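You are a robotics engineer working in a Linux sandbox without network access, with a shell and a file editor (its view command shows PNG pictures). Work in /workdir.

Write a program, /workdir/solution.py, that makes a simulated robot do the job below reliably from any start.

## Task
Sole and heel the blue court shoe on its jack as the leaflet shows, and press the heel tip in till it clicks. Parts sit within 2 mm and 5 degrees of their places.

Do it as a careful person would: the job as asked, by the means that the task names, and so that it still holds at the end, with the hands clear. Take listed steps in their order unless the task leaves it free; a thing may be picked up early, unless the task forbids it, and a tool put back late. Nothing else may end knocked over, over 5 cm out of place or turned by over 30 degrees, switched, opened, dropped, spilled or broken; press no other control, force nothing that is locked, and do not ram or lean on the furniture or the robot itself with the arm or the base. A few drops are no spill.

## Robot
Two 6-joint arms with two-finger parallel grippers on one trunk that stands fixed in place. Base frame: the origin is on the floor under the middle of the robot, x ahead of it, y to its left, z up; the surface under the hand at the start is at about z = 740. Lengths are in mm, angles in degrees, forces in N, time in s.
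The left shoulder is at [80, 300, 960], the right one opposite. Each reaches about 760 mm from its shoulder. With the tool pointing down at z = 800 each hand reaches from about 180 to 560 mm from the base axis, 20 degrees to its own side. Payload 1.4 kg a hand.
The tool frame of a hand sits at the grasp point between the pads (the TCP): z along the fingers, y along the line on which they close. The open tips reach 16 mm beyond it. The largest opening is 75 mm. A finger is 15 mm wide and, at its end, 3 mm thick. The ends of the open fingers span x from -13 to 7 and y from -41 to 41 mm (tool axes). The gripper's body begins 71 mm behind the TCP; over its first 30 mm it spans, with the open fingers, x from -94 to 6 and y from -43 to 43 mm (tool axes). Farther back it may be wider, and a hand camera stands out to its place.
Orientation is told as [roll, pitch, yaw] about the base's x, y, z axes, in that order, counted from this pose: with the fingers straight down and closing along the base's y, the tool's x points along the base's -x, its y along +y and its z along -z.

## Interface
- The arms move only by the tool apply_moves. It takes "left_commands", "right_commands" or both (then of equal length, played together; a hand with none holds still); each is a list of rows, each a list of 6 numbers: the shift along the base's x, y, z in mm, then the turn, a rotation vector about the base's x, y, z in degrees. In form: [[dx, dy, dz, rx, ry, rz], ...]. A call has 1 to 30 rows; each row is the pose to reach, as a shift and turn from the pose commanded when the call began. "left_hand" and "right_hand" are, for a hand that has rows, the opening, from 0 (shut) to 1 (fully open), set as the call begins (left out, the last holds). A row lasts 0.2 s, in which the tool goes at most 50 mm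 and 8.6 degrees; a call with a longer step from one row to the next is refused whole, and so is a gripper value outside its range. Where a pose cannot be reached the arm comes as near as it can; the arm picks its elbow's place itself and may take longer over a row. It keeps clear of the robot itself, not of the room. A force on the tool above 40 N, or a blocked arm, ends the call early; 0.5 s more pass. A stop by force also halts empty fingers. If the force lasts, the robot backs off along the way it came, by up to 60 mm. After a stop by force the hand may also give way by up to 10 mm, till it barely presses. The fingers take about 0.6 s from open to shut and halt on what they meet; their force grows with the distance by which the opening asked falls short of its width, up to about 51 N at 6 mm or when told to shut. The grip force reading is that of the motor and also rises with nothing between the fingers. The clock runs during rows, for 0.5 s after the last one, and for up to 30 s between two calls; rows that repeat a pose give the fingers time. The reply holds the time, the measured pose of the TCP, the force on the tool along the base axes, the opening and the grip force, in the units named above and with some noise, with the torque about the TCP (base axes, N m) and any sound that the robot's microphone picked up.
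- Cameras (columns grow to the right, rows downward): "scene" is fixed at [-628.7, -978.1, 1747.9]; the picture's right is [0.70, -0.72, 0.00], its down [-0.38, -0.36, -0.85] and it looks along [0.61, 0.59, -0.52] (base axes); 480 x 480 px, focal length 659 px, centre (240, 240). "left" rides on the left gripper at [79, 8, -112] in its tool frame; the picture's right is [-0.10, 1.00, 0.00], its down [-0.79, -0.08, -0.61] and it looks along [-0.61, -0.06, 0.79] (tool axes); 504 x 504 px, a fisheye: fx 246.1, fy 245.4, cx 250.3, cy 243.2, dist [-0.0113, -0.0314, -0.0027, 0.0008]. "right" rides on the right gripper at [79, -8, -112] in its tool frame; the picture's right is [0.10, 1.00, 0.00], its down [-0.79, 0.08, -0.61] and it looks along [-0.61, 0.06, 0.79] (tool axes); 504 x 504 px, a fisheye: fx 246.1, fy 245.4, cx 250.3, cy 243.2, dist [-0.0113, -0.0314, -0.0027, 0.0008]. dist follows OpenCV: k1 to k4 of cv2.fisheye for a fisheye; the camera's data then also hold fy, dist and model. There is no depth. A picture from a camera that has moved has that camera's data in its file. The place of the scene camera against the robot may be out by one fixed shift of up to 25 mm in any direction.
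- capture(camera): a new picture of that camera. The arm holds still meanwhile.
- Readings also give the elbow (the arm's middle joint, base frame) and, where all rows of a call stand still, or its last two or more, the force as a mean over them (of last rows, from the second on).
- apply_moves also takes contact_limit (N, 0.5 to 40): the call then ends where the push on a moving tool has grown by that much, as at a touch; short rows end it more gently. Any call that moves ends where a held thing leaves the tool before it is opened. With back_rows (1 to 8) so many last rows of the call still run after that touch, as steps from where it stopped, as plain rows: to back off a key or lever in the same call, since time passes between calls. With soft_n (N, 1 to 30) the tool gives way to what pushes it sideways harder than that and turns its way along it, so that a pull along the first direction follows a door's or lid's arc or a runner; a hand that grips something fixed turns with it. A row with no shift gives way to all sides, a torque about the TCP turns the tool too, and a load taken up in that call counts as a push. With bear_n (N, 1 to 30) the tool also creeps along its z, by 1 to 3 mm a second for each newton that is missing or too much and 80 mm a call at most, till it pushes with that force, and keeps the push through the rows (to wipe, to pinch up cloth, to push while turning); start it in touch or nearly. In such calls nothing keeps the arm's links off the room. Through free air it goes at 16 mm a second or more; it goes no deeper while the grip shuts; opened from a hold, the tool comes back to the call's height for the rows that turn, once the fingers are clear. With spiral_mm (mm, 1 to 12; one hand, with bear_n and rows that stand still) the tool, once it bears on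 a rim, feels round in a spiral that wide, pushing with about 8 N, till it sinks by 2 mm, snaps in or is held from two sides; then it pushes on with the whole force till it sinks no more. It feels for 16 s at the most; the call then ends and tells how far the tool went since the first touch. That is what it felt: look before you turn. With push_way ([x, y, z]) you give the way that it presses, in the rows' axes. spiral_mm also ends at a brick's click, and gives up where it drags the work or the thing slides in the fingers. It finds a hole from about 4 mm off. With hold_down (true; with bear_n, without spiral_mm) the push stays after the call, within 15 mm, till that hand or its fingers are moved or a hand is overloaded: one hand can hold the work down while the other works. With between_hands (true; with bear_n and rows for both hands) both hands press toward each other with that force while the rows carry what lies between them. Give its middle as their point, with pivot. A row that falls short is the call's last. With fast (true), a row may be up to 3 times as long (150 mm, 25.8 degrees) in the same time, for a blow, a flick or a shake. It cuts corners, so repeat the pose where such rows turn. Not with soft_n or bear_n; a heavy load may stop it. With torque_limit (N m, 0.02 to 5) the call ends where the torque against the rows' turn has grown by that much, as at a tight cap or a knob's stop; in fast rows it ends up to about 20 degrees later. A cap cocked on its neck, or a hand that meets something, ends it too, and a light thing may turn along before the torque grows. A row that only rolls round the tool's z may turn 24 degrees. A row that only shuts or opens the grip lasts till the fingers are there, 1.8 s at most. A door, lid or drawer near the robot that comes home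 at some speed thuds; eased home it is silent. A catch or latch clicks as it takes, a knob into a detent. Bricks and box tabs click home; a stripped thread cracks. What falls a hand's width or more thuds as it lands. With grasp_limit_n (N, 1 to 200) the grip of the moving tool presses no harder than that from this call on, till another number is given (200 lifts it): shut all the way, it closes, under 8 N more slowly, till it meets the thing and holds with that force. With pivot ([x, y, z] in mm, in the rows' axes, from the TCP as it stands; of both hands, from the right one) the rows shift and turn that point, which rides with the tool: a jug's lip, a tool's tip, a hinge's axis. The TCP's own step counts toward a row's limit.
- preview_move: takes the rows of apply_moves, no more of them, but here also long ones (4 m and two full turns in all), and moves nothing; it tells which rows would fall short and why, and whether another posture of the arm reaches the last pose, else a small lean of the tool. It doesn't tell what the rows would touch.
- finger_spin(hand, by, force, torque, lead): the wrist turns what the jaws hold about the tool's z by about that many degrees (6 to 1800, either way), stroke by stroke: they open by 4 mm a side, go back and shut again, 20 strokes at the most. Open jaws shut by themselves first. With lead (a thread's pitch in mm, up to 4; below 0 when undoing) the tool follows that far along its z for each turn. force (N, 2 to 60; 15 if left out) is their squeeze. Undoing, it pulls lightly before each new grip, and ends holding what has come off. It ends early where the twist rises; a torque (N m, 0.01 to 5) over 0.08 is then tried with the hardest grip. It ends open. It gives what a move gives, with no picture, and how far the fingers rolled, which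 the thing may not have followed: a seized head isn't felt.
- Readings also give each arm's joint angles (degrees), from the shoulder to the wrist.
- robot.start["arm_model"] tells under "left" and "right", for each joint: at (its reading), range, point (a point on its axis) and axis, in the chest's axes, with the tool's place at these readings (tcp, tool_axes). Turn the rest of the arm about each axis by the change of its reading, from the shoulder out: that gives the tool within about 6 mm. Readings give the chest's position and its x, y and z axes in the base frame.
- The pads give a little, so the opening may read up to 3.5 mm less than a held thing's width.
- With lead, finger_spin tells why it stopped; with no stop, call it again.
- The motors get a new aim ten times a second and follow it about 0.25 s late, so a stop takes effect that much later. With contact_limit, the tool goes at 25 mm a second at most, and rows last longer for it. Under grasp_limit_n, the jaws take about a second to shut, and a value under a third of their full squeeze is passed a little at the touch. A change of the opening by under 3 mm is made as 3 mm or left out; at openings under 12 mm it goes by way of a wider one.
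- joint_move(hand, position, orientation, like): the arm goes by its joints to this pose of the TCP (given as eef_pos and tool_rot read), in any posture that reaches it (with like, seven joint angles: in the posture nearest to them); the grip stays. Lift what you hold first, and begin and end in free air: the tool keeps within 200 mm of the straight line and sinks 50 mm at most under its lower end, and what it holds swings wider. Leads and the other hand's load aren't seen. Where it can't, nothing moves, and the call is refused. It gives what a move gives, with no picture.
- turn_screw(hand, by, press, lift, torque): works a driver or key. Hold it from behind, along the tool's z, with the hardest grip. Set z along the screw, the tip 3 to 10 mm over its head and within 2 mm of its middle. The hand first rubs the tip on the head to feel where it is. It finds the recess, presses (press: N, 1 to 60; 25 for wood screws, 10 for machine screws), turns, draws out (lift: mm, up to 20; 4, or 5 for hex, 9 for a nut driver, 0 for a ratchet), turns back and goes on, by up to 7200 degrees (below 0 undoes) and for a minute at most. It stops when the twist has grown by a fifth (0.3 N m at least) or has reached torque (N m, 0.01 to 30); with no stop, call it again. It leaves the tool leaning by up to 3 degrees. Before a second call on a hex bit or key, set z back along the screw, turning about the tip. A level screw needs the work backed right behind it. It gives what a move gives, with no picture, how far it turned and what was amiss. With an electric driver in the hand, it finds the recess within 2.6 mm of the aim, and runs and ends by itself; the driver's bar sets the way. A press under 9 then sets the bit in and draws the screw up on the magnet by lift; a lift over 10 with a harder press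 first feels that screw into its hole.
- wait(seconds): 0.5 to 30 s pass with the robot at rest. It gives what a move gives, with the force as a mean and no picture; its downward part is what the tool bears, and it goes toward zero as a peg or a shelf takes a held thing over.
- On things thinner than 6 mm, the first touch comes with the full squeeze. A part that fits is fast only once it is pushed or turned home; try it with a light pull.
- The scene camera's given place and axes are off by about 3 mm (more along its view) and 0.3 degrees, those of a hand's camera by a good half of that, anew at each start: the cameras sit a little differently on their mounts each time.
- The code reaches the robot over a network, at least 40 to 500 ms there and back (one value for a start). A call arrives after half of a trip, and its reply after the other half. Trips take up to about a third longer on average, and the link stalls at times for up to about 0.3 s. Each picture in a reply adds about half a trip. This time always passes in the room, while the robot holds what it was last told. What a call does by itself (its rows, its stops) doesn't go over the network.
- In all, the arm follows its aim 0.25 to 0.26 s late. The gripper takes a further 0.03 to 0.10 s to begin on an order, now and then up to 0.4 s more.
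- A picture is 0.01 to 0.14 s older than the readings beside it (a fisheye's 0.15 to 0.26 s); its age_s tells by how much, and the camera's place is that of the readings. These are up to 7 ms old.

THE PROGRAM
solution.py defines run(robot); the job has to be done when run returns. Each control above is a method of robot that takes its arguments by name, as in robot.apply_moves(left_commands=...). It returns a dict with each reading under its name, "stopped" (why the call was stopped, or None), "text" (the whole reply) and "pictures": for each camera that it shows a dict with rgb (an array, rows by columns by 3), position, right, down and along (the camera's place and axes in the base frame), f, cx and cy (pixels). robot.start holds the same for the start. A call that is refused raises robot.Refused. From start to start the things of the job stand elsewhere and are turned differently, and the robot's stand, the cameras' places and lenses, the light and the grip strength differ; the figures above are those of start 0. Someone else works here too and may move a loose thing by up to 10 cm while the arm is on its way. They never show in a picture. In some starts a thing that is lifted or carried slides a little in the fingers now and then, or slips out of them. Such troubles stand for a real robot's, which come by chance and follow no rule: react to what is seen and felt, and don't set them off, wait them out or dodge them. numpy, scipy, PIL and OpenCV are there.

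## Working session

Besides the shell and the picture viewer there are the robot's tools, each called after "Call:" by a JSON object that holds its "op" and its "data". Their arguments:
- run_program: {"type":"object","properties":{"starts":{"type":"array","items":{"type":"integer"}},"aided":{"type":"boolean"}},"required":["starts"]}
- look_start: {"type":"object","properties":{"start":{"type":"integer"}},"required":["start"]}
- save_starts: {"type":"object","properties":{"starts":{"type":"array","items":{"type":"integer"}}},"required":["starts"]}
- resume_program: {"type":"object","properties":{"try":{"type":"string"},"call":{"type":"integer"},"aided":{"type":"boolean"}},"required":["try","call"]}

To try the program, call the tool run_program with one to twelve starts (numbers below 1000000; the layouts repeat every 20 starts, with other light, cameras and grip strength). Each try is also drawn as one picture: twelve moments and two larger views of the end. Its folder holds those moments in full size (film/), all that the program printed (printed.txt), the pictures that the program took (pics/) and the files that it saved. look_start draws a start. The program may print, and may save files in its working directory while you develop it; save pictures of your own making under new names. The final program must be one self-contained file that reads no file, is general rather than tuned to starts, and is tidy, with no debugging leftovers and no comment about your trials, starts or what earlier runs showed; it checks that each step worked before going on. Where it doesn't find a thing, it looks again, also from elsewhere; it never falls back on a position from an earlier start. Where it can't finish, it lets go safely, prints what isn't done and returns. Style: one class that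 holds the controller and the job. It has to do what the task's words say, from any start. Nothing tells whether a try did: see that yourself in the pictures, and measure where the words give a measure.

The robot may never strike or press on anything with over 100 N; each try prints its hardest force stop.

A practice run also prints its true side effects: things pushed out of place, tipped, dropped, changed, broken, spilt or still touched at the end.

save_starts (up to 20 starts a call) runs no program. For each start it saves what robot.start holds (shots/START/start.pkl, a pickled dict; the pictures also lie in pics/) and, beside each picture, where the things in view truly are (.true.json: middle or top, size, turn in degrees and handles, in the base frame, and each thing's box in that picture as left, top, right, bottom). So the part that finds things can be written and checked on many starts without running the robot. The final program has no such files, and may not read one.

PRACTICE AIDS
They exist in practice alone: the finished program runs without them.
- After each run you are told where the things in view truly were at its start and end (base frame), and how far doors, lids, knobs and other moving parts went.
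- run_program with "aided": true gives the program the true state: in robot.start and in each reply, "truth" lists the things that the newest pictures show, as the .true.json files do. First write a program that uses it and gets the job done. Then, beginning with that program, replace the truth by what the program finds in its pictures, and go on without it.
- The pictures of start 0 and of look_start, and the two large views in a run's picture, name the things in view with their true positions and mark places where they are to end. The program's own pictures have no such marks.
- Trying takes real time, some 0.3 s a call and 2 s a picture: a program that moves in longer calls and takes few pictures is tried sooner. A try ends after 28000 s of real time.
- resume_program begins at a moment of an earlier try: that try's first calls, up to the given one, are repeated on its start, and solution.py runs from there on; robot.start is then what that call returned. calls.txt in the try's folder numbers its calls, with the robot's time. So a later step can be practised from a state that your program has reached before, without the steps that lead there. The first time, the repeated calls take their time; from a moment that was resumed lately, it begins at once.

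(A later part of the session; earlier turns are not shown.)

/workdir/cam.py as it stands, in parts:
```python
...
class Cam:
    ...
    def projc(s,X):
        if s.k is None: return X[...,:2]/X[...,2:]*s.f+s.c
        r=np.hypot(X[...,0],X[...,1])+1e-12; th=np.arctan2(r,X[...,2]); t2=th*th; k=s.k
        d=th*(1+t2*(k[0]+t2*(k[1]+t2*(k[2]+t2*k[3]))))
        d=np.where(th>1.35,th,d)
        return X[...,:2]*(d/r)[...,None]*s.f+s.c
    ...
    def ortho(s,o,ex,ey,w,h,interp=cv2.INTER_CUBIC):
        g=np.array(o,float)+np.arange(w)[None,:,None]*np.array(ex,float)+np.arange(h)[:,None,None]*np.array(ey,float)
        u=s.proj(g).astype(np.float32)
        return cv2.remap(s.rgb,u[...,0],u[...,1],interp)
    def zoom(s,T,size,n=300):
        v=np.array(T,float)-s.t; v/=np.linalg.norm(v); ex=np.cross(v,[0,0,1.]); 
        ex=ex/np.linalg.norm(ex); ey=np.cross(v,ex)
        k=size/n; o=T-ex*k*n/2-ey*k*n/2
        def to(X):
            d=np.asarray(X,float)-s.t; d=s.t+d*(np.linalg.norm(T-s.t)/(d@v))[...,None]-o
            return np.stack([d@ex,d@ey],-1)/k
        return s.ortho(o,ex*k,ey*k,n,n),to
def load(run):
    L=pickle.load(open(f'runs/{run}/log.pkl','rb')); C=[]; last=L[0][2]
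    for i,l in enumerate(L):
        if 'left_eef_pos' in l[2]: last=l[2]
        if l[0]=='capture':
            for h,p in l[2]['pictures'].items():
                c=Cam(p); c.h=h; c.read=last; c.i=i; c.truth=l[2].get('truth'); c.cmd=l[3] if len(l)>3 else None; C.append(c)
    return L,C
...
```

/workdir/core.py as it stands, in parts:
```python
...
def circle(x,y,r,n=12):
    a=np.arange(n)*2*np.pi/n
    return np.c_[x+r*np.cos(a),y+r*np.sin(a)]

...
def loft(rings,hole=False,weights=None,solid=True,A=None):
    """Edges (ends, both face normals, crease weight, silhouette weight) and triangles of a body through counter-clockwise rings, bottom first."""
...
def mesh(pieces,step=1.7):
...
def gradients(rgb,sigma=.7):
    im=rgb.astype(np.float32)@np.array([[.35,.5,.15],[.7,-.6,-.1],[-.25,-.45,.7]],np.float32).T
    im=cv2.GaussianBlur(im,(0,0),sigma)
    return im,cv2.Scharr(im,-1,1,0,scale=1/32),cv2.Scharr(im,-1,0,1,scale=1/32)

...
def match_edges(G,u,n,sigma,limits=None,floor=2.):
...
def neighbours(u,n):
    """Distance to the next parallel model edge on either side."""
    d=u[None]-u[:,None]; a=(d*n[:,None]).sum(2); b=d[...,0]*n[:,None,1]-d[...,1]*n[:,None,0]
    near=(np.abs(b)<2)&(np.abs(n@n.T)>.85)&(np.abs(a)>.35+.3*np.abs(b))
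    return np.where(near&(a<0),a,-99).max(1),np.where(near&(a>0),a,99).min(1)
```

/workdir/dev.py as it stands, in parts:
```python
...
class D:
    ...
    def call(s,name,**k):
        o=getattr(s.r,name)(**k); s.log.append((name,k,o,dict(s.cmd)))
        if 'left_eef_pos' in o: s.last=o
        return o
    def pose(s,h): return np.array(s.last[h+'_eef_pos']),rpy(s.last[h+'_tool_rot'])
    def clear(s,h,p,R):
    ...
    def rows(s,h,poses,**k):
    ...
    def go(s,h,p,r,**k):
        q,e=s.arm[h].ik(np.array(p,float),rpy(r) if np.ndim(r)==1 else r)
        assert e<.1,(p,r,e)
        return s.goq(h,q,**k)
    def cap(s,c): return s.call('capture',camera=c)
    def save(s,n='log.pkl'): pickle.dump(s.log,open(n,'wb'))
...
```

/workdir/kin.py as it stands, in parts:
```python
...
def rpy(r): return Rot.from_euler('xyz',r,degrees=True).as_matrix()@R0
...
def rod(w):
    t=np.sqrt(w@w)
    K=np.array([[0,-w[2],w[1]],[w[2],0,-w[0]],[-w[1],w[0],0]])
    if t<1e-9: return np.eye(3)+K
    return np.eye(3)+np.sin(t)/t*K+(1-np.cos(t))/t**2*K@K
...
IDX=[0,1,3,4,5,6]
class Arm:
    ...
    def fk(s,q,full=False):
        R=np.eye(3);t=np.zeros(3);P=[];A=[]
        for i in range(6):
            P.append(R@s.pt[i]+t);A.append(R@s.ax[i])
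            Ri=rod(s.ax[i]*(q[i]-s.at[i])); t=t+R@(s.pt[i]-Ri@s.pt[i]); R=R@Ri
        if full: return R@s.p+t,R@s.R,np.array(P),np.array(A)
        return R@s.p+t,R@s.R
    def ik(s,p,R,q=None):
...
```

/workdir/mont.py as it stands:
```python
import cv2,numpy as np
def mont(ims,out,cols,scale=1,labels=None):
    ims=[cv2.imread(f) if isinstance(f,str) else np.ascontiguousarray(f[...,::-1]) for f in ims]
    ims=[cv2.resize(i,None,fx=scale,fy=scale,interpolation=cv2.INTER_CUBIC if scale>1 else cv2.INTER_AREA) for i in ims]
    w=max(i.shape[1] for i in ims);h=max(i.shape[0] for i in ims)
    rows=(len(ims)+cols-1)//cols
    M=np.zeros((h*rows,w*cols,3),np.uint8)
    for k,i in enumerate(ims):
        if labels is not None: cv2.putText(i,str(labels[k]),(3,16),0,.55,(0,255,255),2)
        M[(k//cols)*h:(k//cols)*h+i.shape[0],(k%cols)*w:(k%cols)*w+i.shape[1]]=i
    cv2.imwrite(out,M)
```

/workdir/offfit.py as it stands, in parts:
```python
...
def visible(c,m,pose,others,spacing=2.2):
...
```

View /workdir/v/a.png

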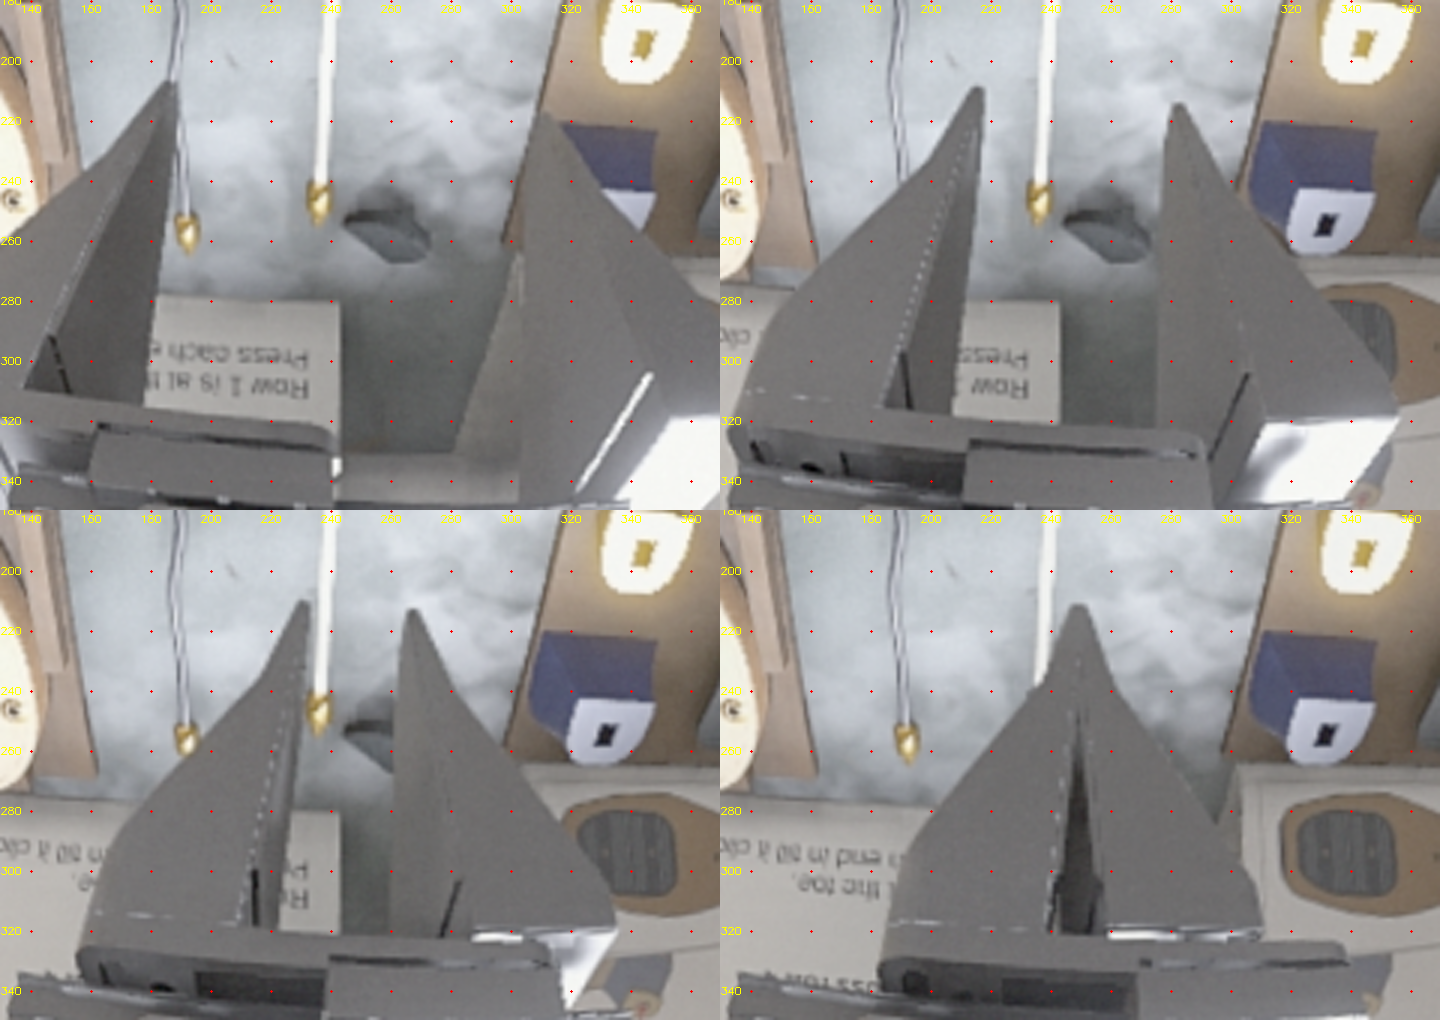

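```bash
cd /workdir; export OMP_NUM_THREADS=1; cat > solution.py <<'E'
import sys; sys.path.insert(0,'/workdir')
from dev import *
def run(robot):
    d=D(robot); d.shoe=(425,21)
    d.go('left',[400,300,980],[0,-10,0])
    for pl,rl,LL in (([420,10,950],[0,-20,0],[([300,70,975],[0,-45,-70]),([320,90,950],[0,-60,-60])]),([400,10,950],[0,-10,0],[([300,90,975],[0,-45,-60])]),([410,0,950],[0,-20,60],[([300,90,975],[0,-45,-60])]),([420,0,950],[0,-20,-50],[([320,90,975],[0,-45,-60])])):
        for pr,rr in LL:
            print(d.arm['right'].ik(np.array(pl),rpy(rl))[1],d.arm['left'].ik(np.array(pr),rpy(rr))[1])
            d.go('right',pl,rl); d.go('left',pr,rr); print(d.clear('left',*d.cmd['left']))
            for op in (1,.3):
                d.rows('right',[d.cmd['right']]*4,right_hand=op); d.cap('left')
    d.save()
E
cat > fake.py <<'E'
import pickle,sys,os
class Fake:
    def __init__(s,n): s.start=pickle.load(open(f'/workdir/shots/{n}/start.pkl','rb'))
    def __getattr__(s,k): return lambda **kw:s.start
sys.path.insert(0,'/workdir'); import solution; r=Fake(sys.argv[1]); os.chdir('/tmp'); solution.run(r)
E
python3 fake.py 17
```

```text
0.0008230902106017738 4.387289097559632e-05
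no path
127.0790744331648
0.0008230902106017738 0.000791178156987371
17.676471391597907
0.009569994140520066 9.364274312822125e-05
no path
15.983233159885273
0.00015849231306431827 9.364274312822125e-05
no path
16.540078238511725
19.321834452688165 0.008679747413111727Traceback (most recent call last):
  File "/workdir/fake.py", line 5, in <module>
    sys.path.insert(0,'/workdir'); import solution; r=Fake(sys.argv[1]); os.chdir('/tmp'); solution.run(r)
                                                                                           ~~~~~~~~~~~~^^^
  File "/workdir/solution.py", line 9, in run
    d.go('right',pl,rl); d.go('left',pr,rr); print(d.clear('left',*d.cmd['left']))
    ~~~~^^^^^^^^^^^^^^^
  File "/workdir/dev.py", line 69, in go
    assert e<.1,(p,r,e)
           ^^^^
AssertionError: ([420, 0, 950], [0, -20, -50], np.float64(19.321834452688165))
```

```bash
cd /workdir; export OMP_NUM_THREADS=1; cat > solution.py <<'E'
import sys; sys.path.insert(0,'/workdir')
from dev import *
def run(robot):
    d=D(robot); d.shoe=(425,21)
    d.go('left',[400,300,980],[0,-10,0])
    for pl,rl,LL in (([420,10,950],[0,-20,0],[([300,100,990],[0,-45,-70]),([320,110,960],[0,-60,-60])]),([400,-10,950],[0,-10,0],[([300,100,985],[0,-45,-60])]),([410,0,950],[0,-20,60],[([300,110,985],[0,-45,-60])]),([420,-10,950],[0,-30,-25],[([310,120,975],[0,-45,-60])])):
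        for pr,rr in LL:
            d.go('right',pl,rl); d.go('left',pr,rr); print(d.clear('left',*d.cmd['left']))
            for op in (1,.3):
                d.rows('right',[d.cmd['right']]*4,right_hand=op); d.cap('left')
    d.save()
E
python3 fake.py 17
```

```text
no path
127.0790744331648
32.34333500930458
33.52752960455008
no path
42.682686546149014
no path
48.982206317248995
```

Call:
{"op": "run_program", "data": {"starts": [17], "aided": true}}

```text
start 17: the program ran to its end; ended at 52 s after 29 calls; force stops 0; side effects: none; picture: runs/006_start17/film.png
truly, at the start (base frame, mm): steel shank middle [458.0, 230.0, 779.0], turned 173.0 degrees; leather sole middle [409.0, 157.0, 782.0], turned 173.0 degrees; cork filler middle [357.0, -98.0, 759.0], turned -180.0 degrees; rubber tread middle [487.0, -98.0, 760.0], turned -180.0 degrees; block heel middle [499.0, -186.0, 764.0], turned 180.0 degrees; heel plate middle [424.0, -186.0, 759.0], turned 180.0 degrees; heel tip middle [532.0, -268.0, 748.0], turned -42.0 degrees; white strap middle [435.0, -305.0, 744.0]; white strap end middle [347.0, -304.0, 746.0], turned -90.0 degrees; black strap middle [435.0, -364.0, 743.0]; black strap end middle [324.0, -364.0, 746.0], turned -90.0 degrees; sole rest middle [412.0, 182.0, 770.0], turned 173.0 degrees; white strap end middle [523.0, -304.0, 746.0], turned -90.0 degrees; tagged party shoe middle [390.0, 450.0, 760.0], turned -2.0 degrees; black strap end middle [546.0, -364.0, 746.0], turned -90.0 degrees; cork sandal sole middle [435.0, -469.0, 760.0], turned 0.0 degrees
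truly, at the end (base frame, mm): steel shank middle [458.0, 230.0, 779.0], turned 173.0 degrees; leather sole middle [409.0, 157.0, 782.0], turned 173.0 degrees; cork filler middle [357.0, -98.0, 759.0], turned -180.0 degrees; rubber tread middle [487.0, -98.0, 760.0], turned -180.0 degrees; block heel middle [499.0, -186.0, 764.0], turned 180.0 degrees; heel plate middle [424.0, -186.0, 759.0], turned 180.0 degrees; heel tip middle [532.0, -268.0, 748.0], turned -42.0 degrees; unsoled court shoe middle [425.0, 21.0, 830.0], turned -180.0 degrees; parts board middle [425.0, -138.0, 752.0], turned -90.0 degrees; sole rest middle [412.0, 182.0, 770.0], turned 173.0 degrees; leaflet middle [647.0, 5.0, 873.0], turned -90.0 degrees; white strap end middle [347.0, -304.0, 746.0], turned -90.0 degrees; white strap middle [435.0, -305.0, 744.0]; white strap end middle [523.0, -304.0, 746.0], turned -90.0 degrees; tagged party shoe middle [390.0, 450.0, 760.0], turned -2.0 degrees; black strap middle [435.0, -364.0, 743.0]
truly, parts that move: pink shoe box right lid wing turns from 90 (shut) to 0 (open) degrees: 0 at the start, 0 to 0 on the way, 0 at the end; pink shoe box right inner wall turns from 90 (shut) to 0 (open) degrees: 0 at the start, 0 to 0 on the way, 0 at the end; pink shoe box right back ear turns from 90 (shut) to 0 (open) degrees: 0 at the start, 0 to 0 on the way, 0 at the end; pink shoe box right wall top turns from 90 (shut) to 0 (open) degrees: 0 at the start, 0 to 0 on the way, 0 at the end
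no path
127.0790744331648
32.34333500930458
33.52752960455008
no path
42.682686546149014
no path
48.982206317248995
```

```bash
cd /workdir; export OMP_NUM_THREADS=1; cat > k17.py <<'E'
from cam import *
from mont import mont
np.set_printoptions(suppress=True,precision=2,linewidth=200)
K=pickle.load(open('runs/004_start17/ba2.pkl','rb'))['K']
L0=pickle.load(open('runs/004_start17/log.pkl','rb')); arms={h:Arm(L0[0][2]['arm_model'][h]) for h in ('left','right')}
def grav(a,q):
    p,R,P,A=a.fk(q,True)
    com=[((P[1]+P[2])/2,1.4,1),((P[2]+P[3])/2,1.0,2),(P[4],.5,3),(p+R@[-44,0,-110],1.0,5)]
    return np.array([sum(np.cross(c-P[j],[0,0,-9.81*m])@A[j] for c,m,k in com if k>=j) for j in range(6)])/1000
def tool(read,h):
    a=arms[h]; k=K[int(h=='right')]; q=np.radians(np.array(read[h+'_joint angles'])[IDX]); q=a.ik(np.array(read[h+'_eef_pos']),rpy(read[h+'_tool_rot']),q)[0]
    return a.fk(q+np.radians(k[:6]+k[6:12]*grav(a,q))),a.fk(q)
def fix(c):
    k=K[int(c.h=='right')]; (p,R),(p0,R0_)=tool(c.read,c.h)
    c.t=p+R@(R0_.T@(c.t-p0)+k[18:21]); c.R=R@rod(np.radians(k[21:24]))@R0_.T@c.R
E
python3 - <<'E'
from k17 import *
L,C=load('006_start17'); ims=[]
for c in C[2:]:
    fix(c); (p,R),_=tool(c.read,'right'); o=c.read['right_opening']/2
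    im,to=c.zoom(p+R@[-20,0,-30],170,370); im=np.ascontiguousarray((255*(im/255.)**.55).astype(np.uint8))
    for sg in (-1,1):
        for X,col in (([0,sg*o,0],(255,0,0)),([0,sg*o,16],(0,255,0)),([-13,sg*o,0],(0,0,255)),([7,sg*o,16],(255,255,0))):
            cv2.circle(im,tuple(to(p+R@X).astype(int).tolist()),2,col,-1)
    ims.append(im)
mont(ims,'v/a.png',4)
E
```

```text
(no output)
```

View /workdir/v/a.png

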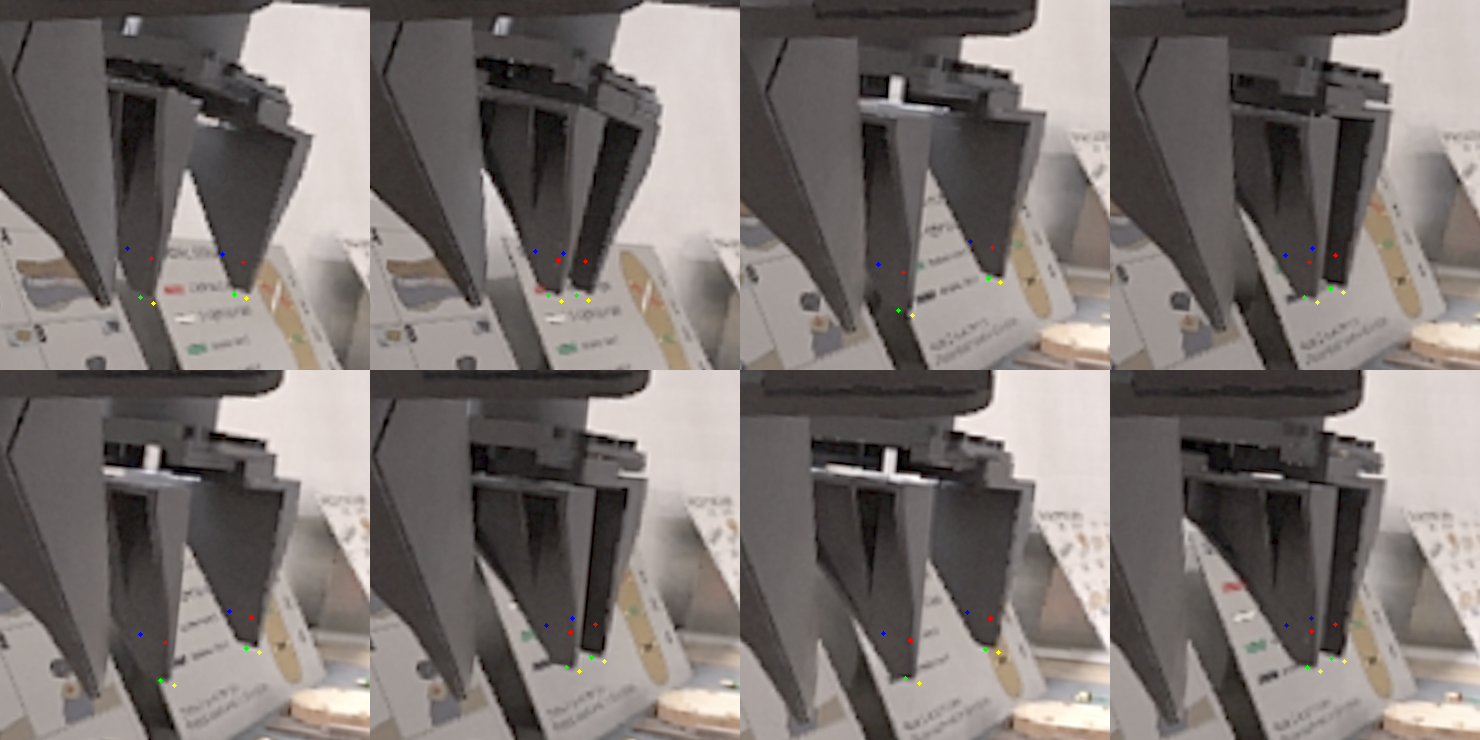

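```bash
cd /workdir; export OMP_NUM_THREADS=1; python3 - <<'E'
from k17 import *
L,C=load('006_start17'); ims=[]
def grid(im,o,k,step=10):
    im=np.ascontiguousarray(im); h,w=im.shape[:2]
    for v in range(-200,200,step):
        x=int(round((v-o[0])/k)); y=int(round((v-o[1])/k))
        if 0<=x<w: cv2.putText(im,str(v),(x-10,12),0,.33,(255,255,0),1)
        if 0<=y<h: cv2.putText(im,str(v),(0,y+3),0,.33,(255,255,0),1)
        for u in range(-200,200,step):
            y=int(round((u-o[1])/k))
            if 0<=x<w and 0<=y<h: cv2.circle(im,(x,y),1,(255,0,0),-1)
    return im
k=.25
for c in (C[2],C[6],C[8]):
    fix(c); (p,R),_=tool(c.read,'right'); o=c.read['right_opening']/2
    im=c.ortho(p+R@[-90,-o,-85],R[:,0]*k,R[:,2]*k,460,440); ims.append(grid((255*(im/255.)**.55).astype(np.uint8),(-90,-85),k))
mont(ims,'v/a.png',3)
L,C=load('005_start17')
def tri(obs,sg):
    A=[];b=[]
    for i,u in obs:
        c=C[i]
        if not hasattr(c,'fx'): fix(c); c.fx=1
        (p,R),_=tool(c.read,'right'); t=R.T@(c.t-p)-[0,sg*c.read['right_opening']/2,0]; v=R.T@c.ray(np.array(u,float)); M=np.eye(3)-np.outer(v,v); A.append(M); b.append(M@t)
    X=np.linalg.lstsq(np.vstack(A),np.concatenate(b),rcond=None)[0]; return X,np.abs(np.vstack(A)@X-np.concatenate(b)).max()
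print('tipL',tri([(0,(186,206.7)),(2,(215.7,208.3)),(3,(231,209.7))],-1))
print('tipR',tri([(0,(311.7,217.3)),(2,(282.3,213.5)),(3,(267,212.3))],1))
print('kinkL',tri([(0,(165,231)),(2,(198.5,234.5)),(3,(216.5,236.5)),(4,(235.5,238.5))],-1))
print('kink2L',tri([(2,(146,286)),(3,(170,289)),(4,(196,291))],-1))
print('inner near base L',tri([(0,(137,309)),(2,(183.5,315)),(3,(210,318.5))],-1))
print('inner near base R',tri([(0,(352.5,318)),(2,(311,320)),(3,(287.5,320.5))],1))
print('outer base R',tri([(2,(356,317.5)),(3,(335,319.5)),(4,(311,321))],1))
print('slot top R',tri([(0,(346.5,304)),(2,(305.5,304)),(3,(283,304))],1))
E
```

```text
tipL (array([ 4.93, -1.35, 13.67]), np.float64(0.1211076597250802))
tipR (array([7.24, 1.01, 9.91]), np.float64(0.2642373138759062))
kinkL (array([  5.13,  -6.88, -14.64]), np.float64(0.45964225426101035))
kink2L (array([ 13.74, -19.3 , -59.81]), np.float64(0.11297466134351097))
inner near base L (array([  6.88,  -4.29, -66.08]), np.float64(0.13116769685806418))
inner near base R (array([  4.52,   5.54, -63.2 ]), np.float64(0.32487699627485966))
outer base R (array([  9.03,  22.73, -66.24]), np.float64(0.44766004730003317))
slot top R (array([  5.53,   4.16, -56.13]), np.float64(0.16903836891020774))
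```

View /workdir/v/a.png

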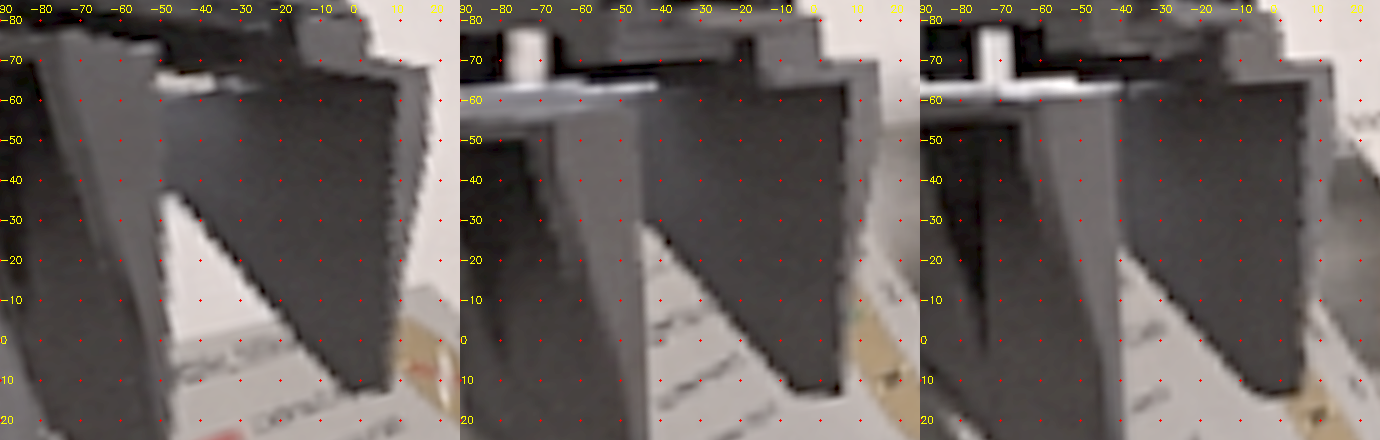

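```bash
cd /workdir; export OMP_NUM_THREADS=1; cat > fingerfit.py <<'E'
from cam import *
from core import *
import offfit; from offfit import visible
from mont import mont
np.set_printoptions(suppress=True,precision=2,linewidth=200)
m=np.zeros((504,504),np.uint8); m[:296]=255; m[252:,265:304]=0; offfit.HM=m
def fingers(F,opening):
    P=[]
    for sg in (1,-1):
        R=np.array([[[f[1],f[3],f[0]],[f[1],f[4],f[0]],[f[2],f[5],f[0]],[f[2],f[6],f[0]]] for f in F])
        R[...,1]=sg*(R[...,1]+opening/2)
        P.append(loft(R if sg>0 else R[:,::-1]))
    return mesh(P)
# z, x near, x far, y inner near, y outer near, y outer far, y inner far
F=np.array([[-58,6.5,-68,4,20,20,0],[-13,6.5,-30,.5,7,7,0],[16,6.5,-4.5,0,2.6,2.6,0]],float)
sets=[]
def tocam(c,read,h):
    p,R=np.array(read[h+'_eef_pos']),rpy(read[h+'_tool_rot']); c.t=R.T@(c.t-p); c.R=R.T@c.R; c.op=read[h+'_opening']; c.G=gradients(c.rgb); c.h=h; return c
for s in range(20):
    d=pickle.load(open(f'shots/{s}/start.pkl','rb'))
    for h in ('left','right'): sets.append([tocam(Cam(d['pictures'][h]),d,h)])
for h in ('left','right'):
    print(h,np.mean([s[0].t for s in sets if s[0].h==h],0),np.std([s[0].t for s in sets if s[0].h==h],0)); mR=np.mean([s[0].R for s in sets if s[0].h==h],0); print(mR.T.round(4).tolist(),np.std([s[0].R for s in sets if s[0].h==h],0).max())
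    U,_,V=np.linalg.svd(mR); 
    for s in sets:
        if s[0].h==h: s[0].t=np.array([79,8 if h=='left' else -8,-112.]); s[0].R=U@V
L,C=load('005_start17'); sets.append([tocam(c,c.read,'right') for c in C[:4]])
for c in sets[-1]: c.t=sets[1][0].t.copy(); c.R=sets[1][0].R.copy()
I=(np.zeros(3),np.eye(3)); X=np.zeros((len(sets),6)); F0=F.copy()
for sg in (4,3,3,2,2,1.5,1.5,1,1,1,1,1):
    N=F.size+6*len(sets); H=np.zeros((N,N)); g=np.zeros(N); st=[]
    cache={}
    for j,S in enumerate(sets):
        a=F.size+6*j+np.arange(6); pw=np.r_[[1/1.5**2]*3,[1/.003**2]*3]; H[a,a]+=pw; g[a]-=pw*X[j]
        for c in S:
            key=round(c.op,1)
            if key not in cache:
                M=fingers(F,key); cache[key]=M,np.array([(fingers(F+1e-6*e.reshape(F.shape),key).P-M.P)/1e-6 for e in np.eye(F.size)])
            M,dP=cache[key]; i,u,n,w,sil=visible(c,M,I,[]); lo,hi=neighbours(u,n)
            s,q=match_edges(c.G,u,n,sg,(lo/2,hi/2) if sg<1.6 else None); w=w*q/(1+(s/(sg*.7))**2)**2*np.where(sil,1,.1)*(5 if len(S)>1 else 1); st.append(s[(q>.3)&sil])
            D=M.P[i]-c.t; Xc=D@c.R; J=np.stack([((c.projc(Xc+1e-3*e)-u)*n).sum(1)/1e-3 for e in np.eye(3)],1)@c.R.T
            JJ=np.c_[-J,-np.cross(D,J),np.einsum('pnj,nj->np',dP[:,i],J)]; cols=np.r_[a,np.arange(F.size)]
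            H[np.ix_(cols,cols)]+=JJ.T@(JJ*w[:,None]); g[cols]+=JJ.T@(w*s)
    pw=np.full(F.shape,.5); pw[:,5]=100; pw[0,0]=100; pw[:,2]=3; pw=pw.ravel(); a=np.arange(F.size); H[a,a]+=pw; g[a]-=pw*(F-F0).ravel()
    d=np.linalg.solve(H,g); F+=d[:F.size].reshape(F.shape); dx=d[F.size:].reshape(-1,6); X+=dx
    for S,x in zip(sets,dx):
        for c in S: c.t=c.t+x[:3]; c.R=rod(x[3:])@c.R
    print(sg,np.median(np.abs(np.concatenate(st))).round(2),end='; ')
print();print(F.round(1).tolist()); print(X[0:40:2].mean(0),X[1:40:2].mean(0),X[:40].std(0)*[1,1,1,57,57,57]); print(X[34:36],X[-1])
ims=[]
for c in (sets[0][0],sets[7][0],sets[-1][0],sets[-1][2]):
    M=fingers(F,c.op); i,u,n,w,sil=visible(c,M,I,[])
    im=cv2.resize((255*(c.rgb[195:310,130:370]/255.)**.55).astype(np.uint8),None,fx=3,fy=3,interpolation=cv2.INTER_CUBIC)
    for x,y in ((u-[130,195])*3+1).round().astype(int): cv2.circle(im,(x,y),1,(255,0,0),-1)
    ims.append(im)
mont(ims,'v/a.png',2)
E
python3 fingerfit.py
```

```text
left [  78.93    7.47 -111.58] [1.01 0.9  0.17]
[[-0.0974, 0.9952, 0.0002], [-0.7872, -0.077, -0.6118], [-0.6089, -0.0597, 0.791]] 0.0011218951899028826
right [  79.01   -7.64 -113.05] [0.35 0.33 0.21]
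[[0.0975, 0.9952, -0.0], [-0.7872, 0.0771, -0.6118], [-0.6089, 0.0597, 0.791]] 0.0010001683077034394
4 2.28; 3 0.46; 3 0.27; 2 0.22; 2 0.19; 1.5 0.19; 1.5 0.18; 1 0.18; 1 0.17; 1 0.17; 1 0.17; 1 0.17; 
[[-58.0, 7.2, -67.9, 3.2, 25.7, 20.0, 4.2], [-11.4, 6.0, -29.6, 0.7, 7.6, 7.0, 0.8], [15.3, 6.2, -5.4, 0.0, 2.7, 2.6, -0.1]]
[ 0.14  0.37 -0.08 -0.    0.   -0.  ] [-0.11  0.78 -0.19 -0.   -0.    0.  ] [1.33 0.99 1.47 0.06 0.04 0.05]
[[ 0.7   0.12 -1.8  -0.   -0.    0.  ]
 [ 1.93  1.1  -1.57 -0.    0.   -0.  ]] [ 1.91  1.11 -2.01 -0.    0.   -0.  ]
```

View /workdir/v/a.png

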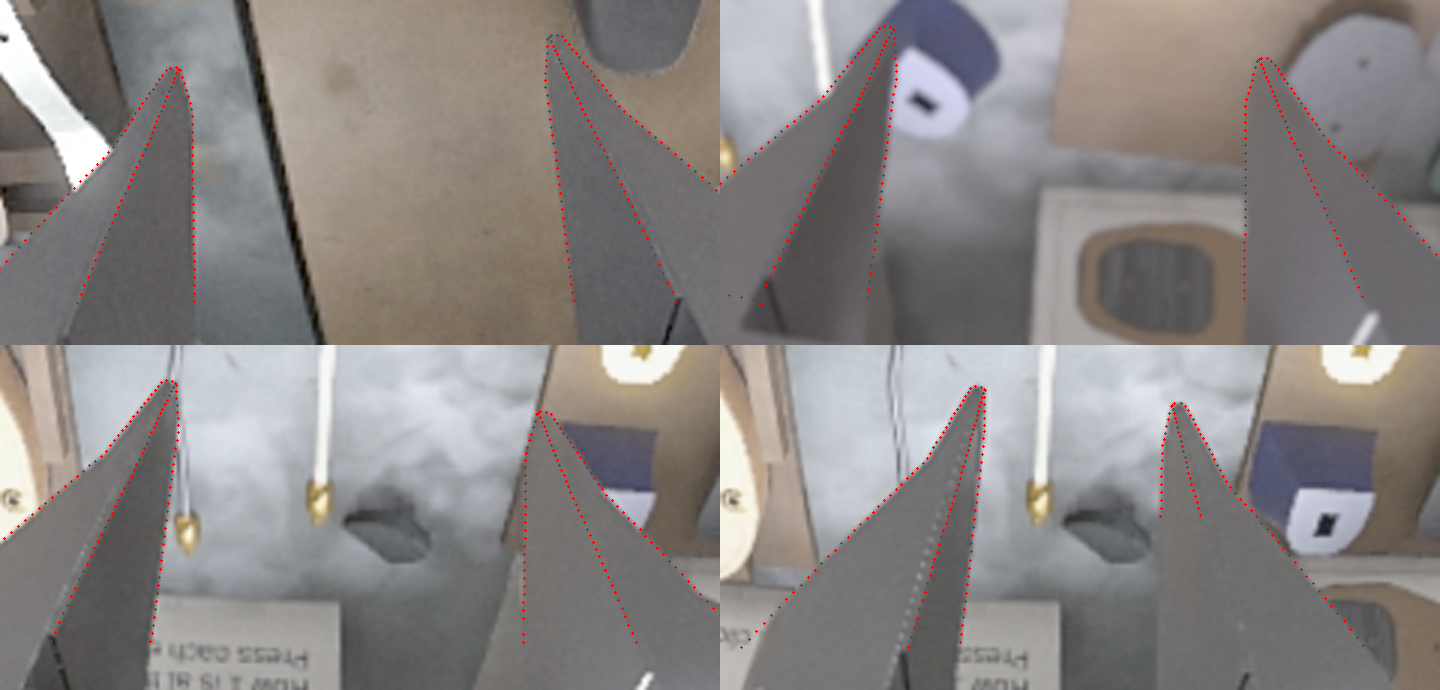

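```bash
cd /workdir
cat > solution.py <<'E'
import sys; sys.path.insert(0,'/workdir')
from dev import *
np.set_printoptions(suppress=True,precision=2,linewidth=200)
def run(robot):
    d=D(robot); d.shoe=(425,21); h='right'; a=d.arm[h]
    def q(): return a.ik(*d.pose(h),d.q[h])[0]
    def show(t): print(t,d.last['clock'],d.pose(h)[0]-d.cmd[h][0],np.degrees(q()-d.q[h]),d.last[h+'_wrist_force'])
    d.go(h,[470,-30,950],[0,-30,0]); show('moved')
    for i in range(4): d.call('wait',seconds=.5); show('wait')
    q0=d.q[h].copy()
    for sg,n in ((1,10),(-1,20),(1,6)):
        for i in range(n):
            d.rows(h,[a.fk(d.q[h]+np.radians(.1*sg)*np.array([.4,1,1,1,1,1]))]); print(sg,np.degrees(d.q[h]-q0)[1].round(2),np.degrees(q()-q0),d.last[h+'_wrist_force'])
    for sg in (1,-1,1,-1):
        d.rows(h,[a.fk(q0+np.radians(sg*3))]*3)
        amp=np.radians([.4,1.2,1.2,.6,.6,.6])
        d.rows(h,[a.fk(q0+sg*amp*k) for k in (-1,-1,.8,.8,-.65,-.65,.5,.5,-.35,-.35,.2,.2,0)]); show('dither')
    for sg in (1,-1,1,-1):
        d.rows(h,[a.fk(q0+np.radians(sg*3))]*3)
        d.rows(h,[a.fk(q0+np.radians(sg*3*k)) for k in np.linspace(1,0,8)]); show('slow')
        d.call('wait',seconds=2); show('wait')
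    d.save()
E
```

```text
(no output)
```

Call:
{"op": "run_program", "data": {"starts": [17], "aided": true}}

```text
start 17: the program crashed; ended at 45 s after 42 calls; force stops 0; side effects: none; picture: runs/007_start17/film.png
truly, at the start (base frame, mm): steel shank middle [458.0, 230.0, 779.0], turned 173.0 degrees; leather sole middle [409.0, 157.0, 782.0], turned 173.0 degrees; cork filler middle [357.0, -98.0, 759.0], turned -180.0 degrees; rubber tread middle [487.0, -98.0, 760.0], turned -180.0 degrees; block heel middle [499.0, -186.0, 764.0], turned 180.0 degrees; heel plate middle [424.0, -186.0, 759.0], turned 180.0 degrees; heel tip middle [532.0, -268.0, 748.0], turned -42.0 degrees; white strap middle [435.0, -305.0, 744.0]; white strap end middle [347.0, -304.0, 746.0], turned -90.0 degrees; black strap middle [435.0, -364.0, 743.0]; black strap end middle [324.0, -364.0, 746.0], turned -90.0 degrees; sole rest middle [412.0, 182.0, 770.0], turned 173.0 degrees; white strap end middle [523.0, -304.0, 746.0], turned -90.0 degrees; tagged party shoe middle [390.0, 450.0, 760.0], turned -2.0 degrees; black strap end middle [546.0, -364.0, 746.0], turned -90.0 degrees; cork sandal sole middle [435.0, -469.0, 760.0], turned 0.0 degrees
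truly, at the end (base frame, mm): steel shank middle [458.0, 230.0, 779.0], turned 173.0 degrees; leather sole middle [409.0, 157.0, 782.0], turned 173.0 degrees; cork filler middle [357.0, -98.0, 759.0], turned -180.0 degrees; rubber tread middle [487.0, -98.0, 760.0], turned -180.0 degrees; block heel middle [499.0, -186.0, 764.0], turned 180.0 degrees; heel plate middle [424.0, -186.0, 759.0], turned 180.0 degrees; heel tip middle [532.0, -268.0, 748.0], turned -42.0 degrees; unsoled court shoe middle [425.0, 21.0, 830.0], turned -180.0 degrees; sole rest middle [412.0, 182.0, 770.0], turned 173.0 degrees; tagged party shoe middle [390.0, 450.0, 760.0], turned -2.0 degrees; leaflet middle [647.0, 5.0, 873.0], turned -90.0 degrees; parts board middle [425.0, -138.0, 752.0], turned -90.0 degrees; pink shoe box right lid wing middle [399.0, 564.0, 741.0], turned to 0.0 degrees (shut 90.0, open 0.0); pink shoe box right inner wall middle [198.0, 476.0, 741.0], turned to 0.0 degrees (shut 90.0, open 0.0); pink shoe box right back ear middle [297.0, 549.0, 741.0], turned to 0.0 degrees (shut 90.0, open 0.0); pink shoe box right wall top middle [198.0, 510.0, 741.0], turned to 0.0 degrees (shut 90.0, open 0.0)
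truly, parts that move: pink shoe box right lid wing turns from 90 (shut) to 0 (open) degrees: 0 at the start, 0 to 0 on the way, 0 at the end; pink shoe box right inner wall turns from 90 (shut) to 0 (open) degrees: 0 at the start, 0 to 0 on the way, 0 at the end; pink shoe box right back ear turns from 90 (shut) to 0 (open) degrees: 0 at the start, 0 to 0 on the way, 0 at the end; pink shoe box right wall top turns from 90 (shut) to 0 (open) degrees: 0 at the start, 0 to 0 on the way, 0 at the end
89 [ 0.35 -0.06  3.29 -0.48  1.24  1.12] [-1.7, -1.6, -1.1]
-1 0.79 [ 0.34 -0.04  3.17 -0.39  1.25  0.94] [-1.7, -0.7, -0.2]
-1 0.69 [ 0.4  -0.05  3.2  -0.53  1.24  0.95] [-3.4, -2.9, -0.7]
-1 0.59 [ 0.17 -0.05  2.92 -0.99  1.09  0.71] [-1.8, -1.2, 0.0]
-1 0.49 [ 0.25 -0.1   2.98 -0.92  1.03  0.71] [-1.7, -1.7, -1.8]
-1 0.39 [ 0.21 -0.12  2.96 -0.93  0.8   0.49] [-1.2, -1.0, -0.6]
-1 0.29 [ 0.31 -0.01  2.79 -0.89  0.93  0.65] [-1.0, -1.8, -0.8]
-1 0.19 [ 0.19 -0.06  2.83 -1.35  0.79  0.59] [0.0, 0.4, 0.2]
-1 0.09 [ 0.13 -0.1   2.9  -1.98  0.47  0.27] [2.1, 1.5, 1.0]
-1 -0.02 [ 0.14 -0.08  2.88 -1.83  0.5   0.32] [-1.0, -0.3, 1.0]
-1 -0.12 [ 0.06 -0.23  2.65 -1.73  0.28 -0.  ] [0.4, 0.7, 0.0]
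-1 -0.22 [ 0.06 -0.23  2.63 -1.71  0.28 -0.  ] [-0.4, 0.6, -0.4]
-1 -0.32 [ 0.05 -0.26  2.13 -1.76  0.15 -0.01] [2.3, 3.5, 1.2]
-1 -0.42 [ 0.06 -0.32  1.99 -1.71  0.12 -0.05] [-1.1, -1.2, -0.4]
-1 -0.52 [-0.   -0.32  1.94 -1.88 -0.2  -0.42] [-0.4, 0.7, -0.7]
-1 -0.62 [ 0.07 -0.46  1.95 -2.16 -0.08 -0.4 ] [0.4, -0.1, -1.2]
-1 -0.72 [-0.03 -0.51  1.63 -2.02 -0.24 -0.39] [-1.0, -0.7, -1.7]
-1 -0.82 [-0.04 -0.89  1.77 -2.53 -0.26 -0.45] [1.3, 1.7, 1.9]
-1 -0.92 [-0.19 -1.04  1.62 -2.64 -0.7  -0.87] [2.7, 2.9, 0.8]
-1 -1.02 [-0.19 -1.04  1.59 -2.62 -0.7  -0.87] [1.0, 0.5, -1.2]
1 -0.92 [-0.21 -1.03  1.54 -2.58 -0.71 -0.89] [1.4, 2.6, -0.1]
1 -0.82 [-0.1  -1.12  1.76 -2.62 -0.4  -0.85] [-0.8, 1.4, 0.2]
1 -0.73 [-0.1  -1.13  1.74 -2.22 -0.38 -0.58] [-1.3, 0.6, -0.3]
1 -0.63 [-0.07 -1.14  1.73 -2.19 -0.37 -0.54] [0.9, 1.2, 0.6]
1 -0.53 [-0.08 -1.1   1.93 -2.2  -0.39 -0.48] [-1.0, 0.7, -0.2]
1 -0.43 [ 0.03 -1.23  2.56 -2.15 -0.31 -0.56] [-2.3, -2.3, -0.4]
Traceback (most recent call last):
  File "solution.py", line 15, in run
    d.rows(h,[a.fk(q0+np.radians(sg*3))]*3)
    ~~~~~~^^^^^^^^^^^^^^^^^^^^^^^^^^^^^^^^^
  File "/workdir/dev.py", line 46, in rows
    o=s.call('apply_moves',**{h+'_commands':rows},**k)
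  File "/workdir/dev.py", line 24, in call
    o=getattr(s.r,name)(**k); s.log.append((name,k,o,dict(s.cmd)))
Refused: row 1 steps farther than a row can; nothing moved
```

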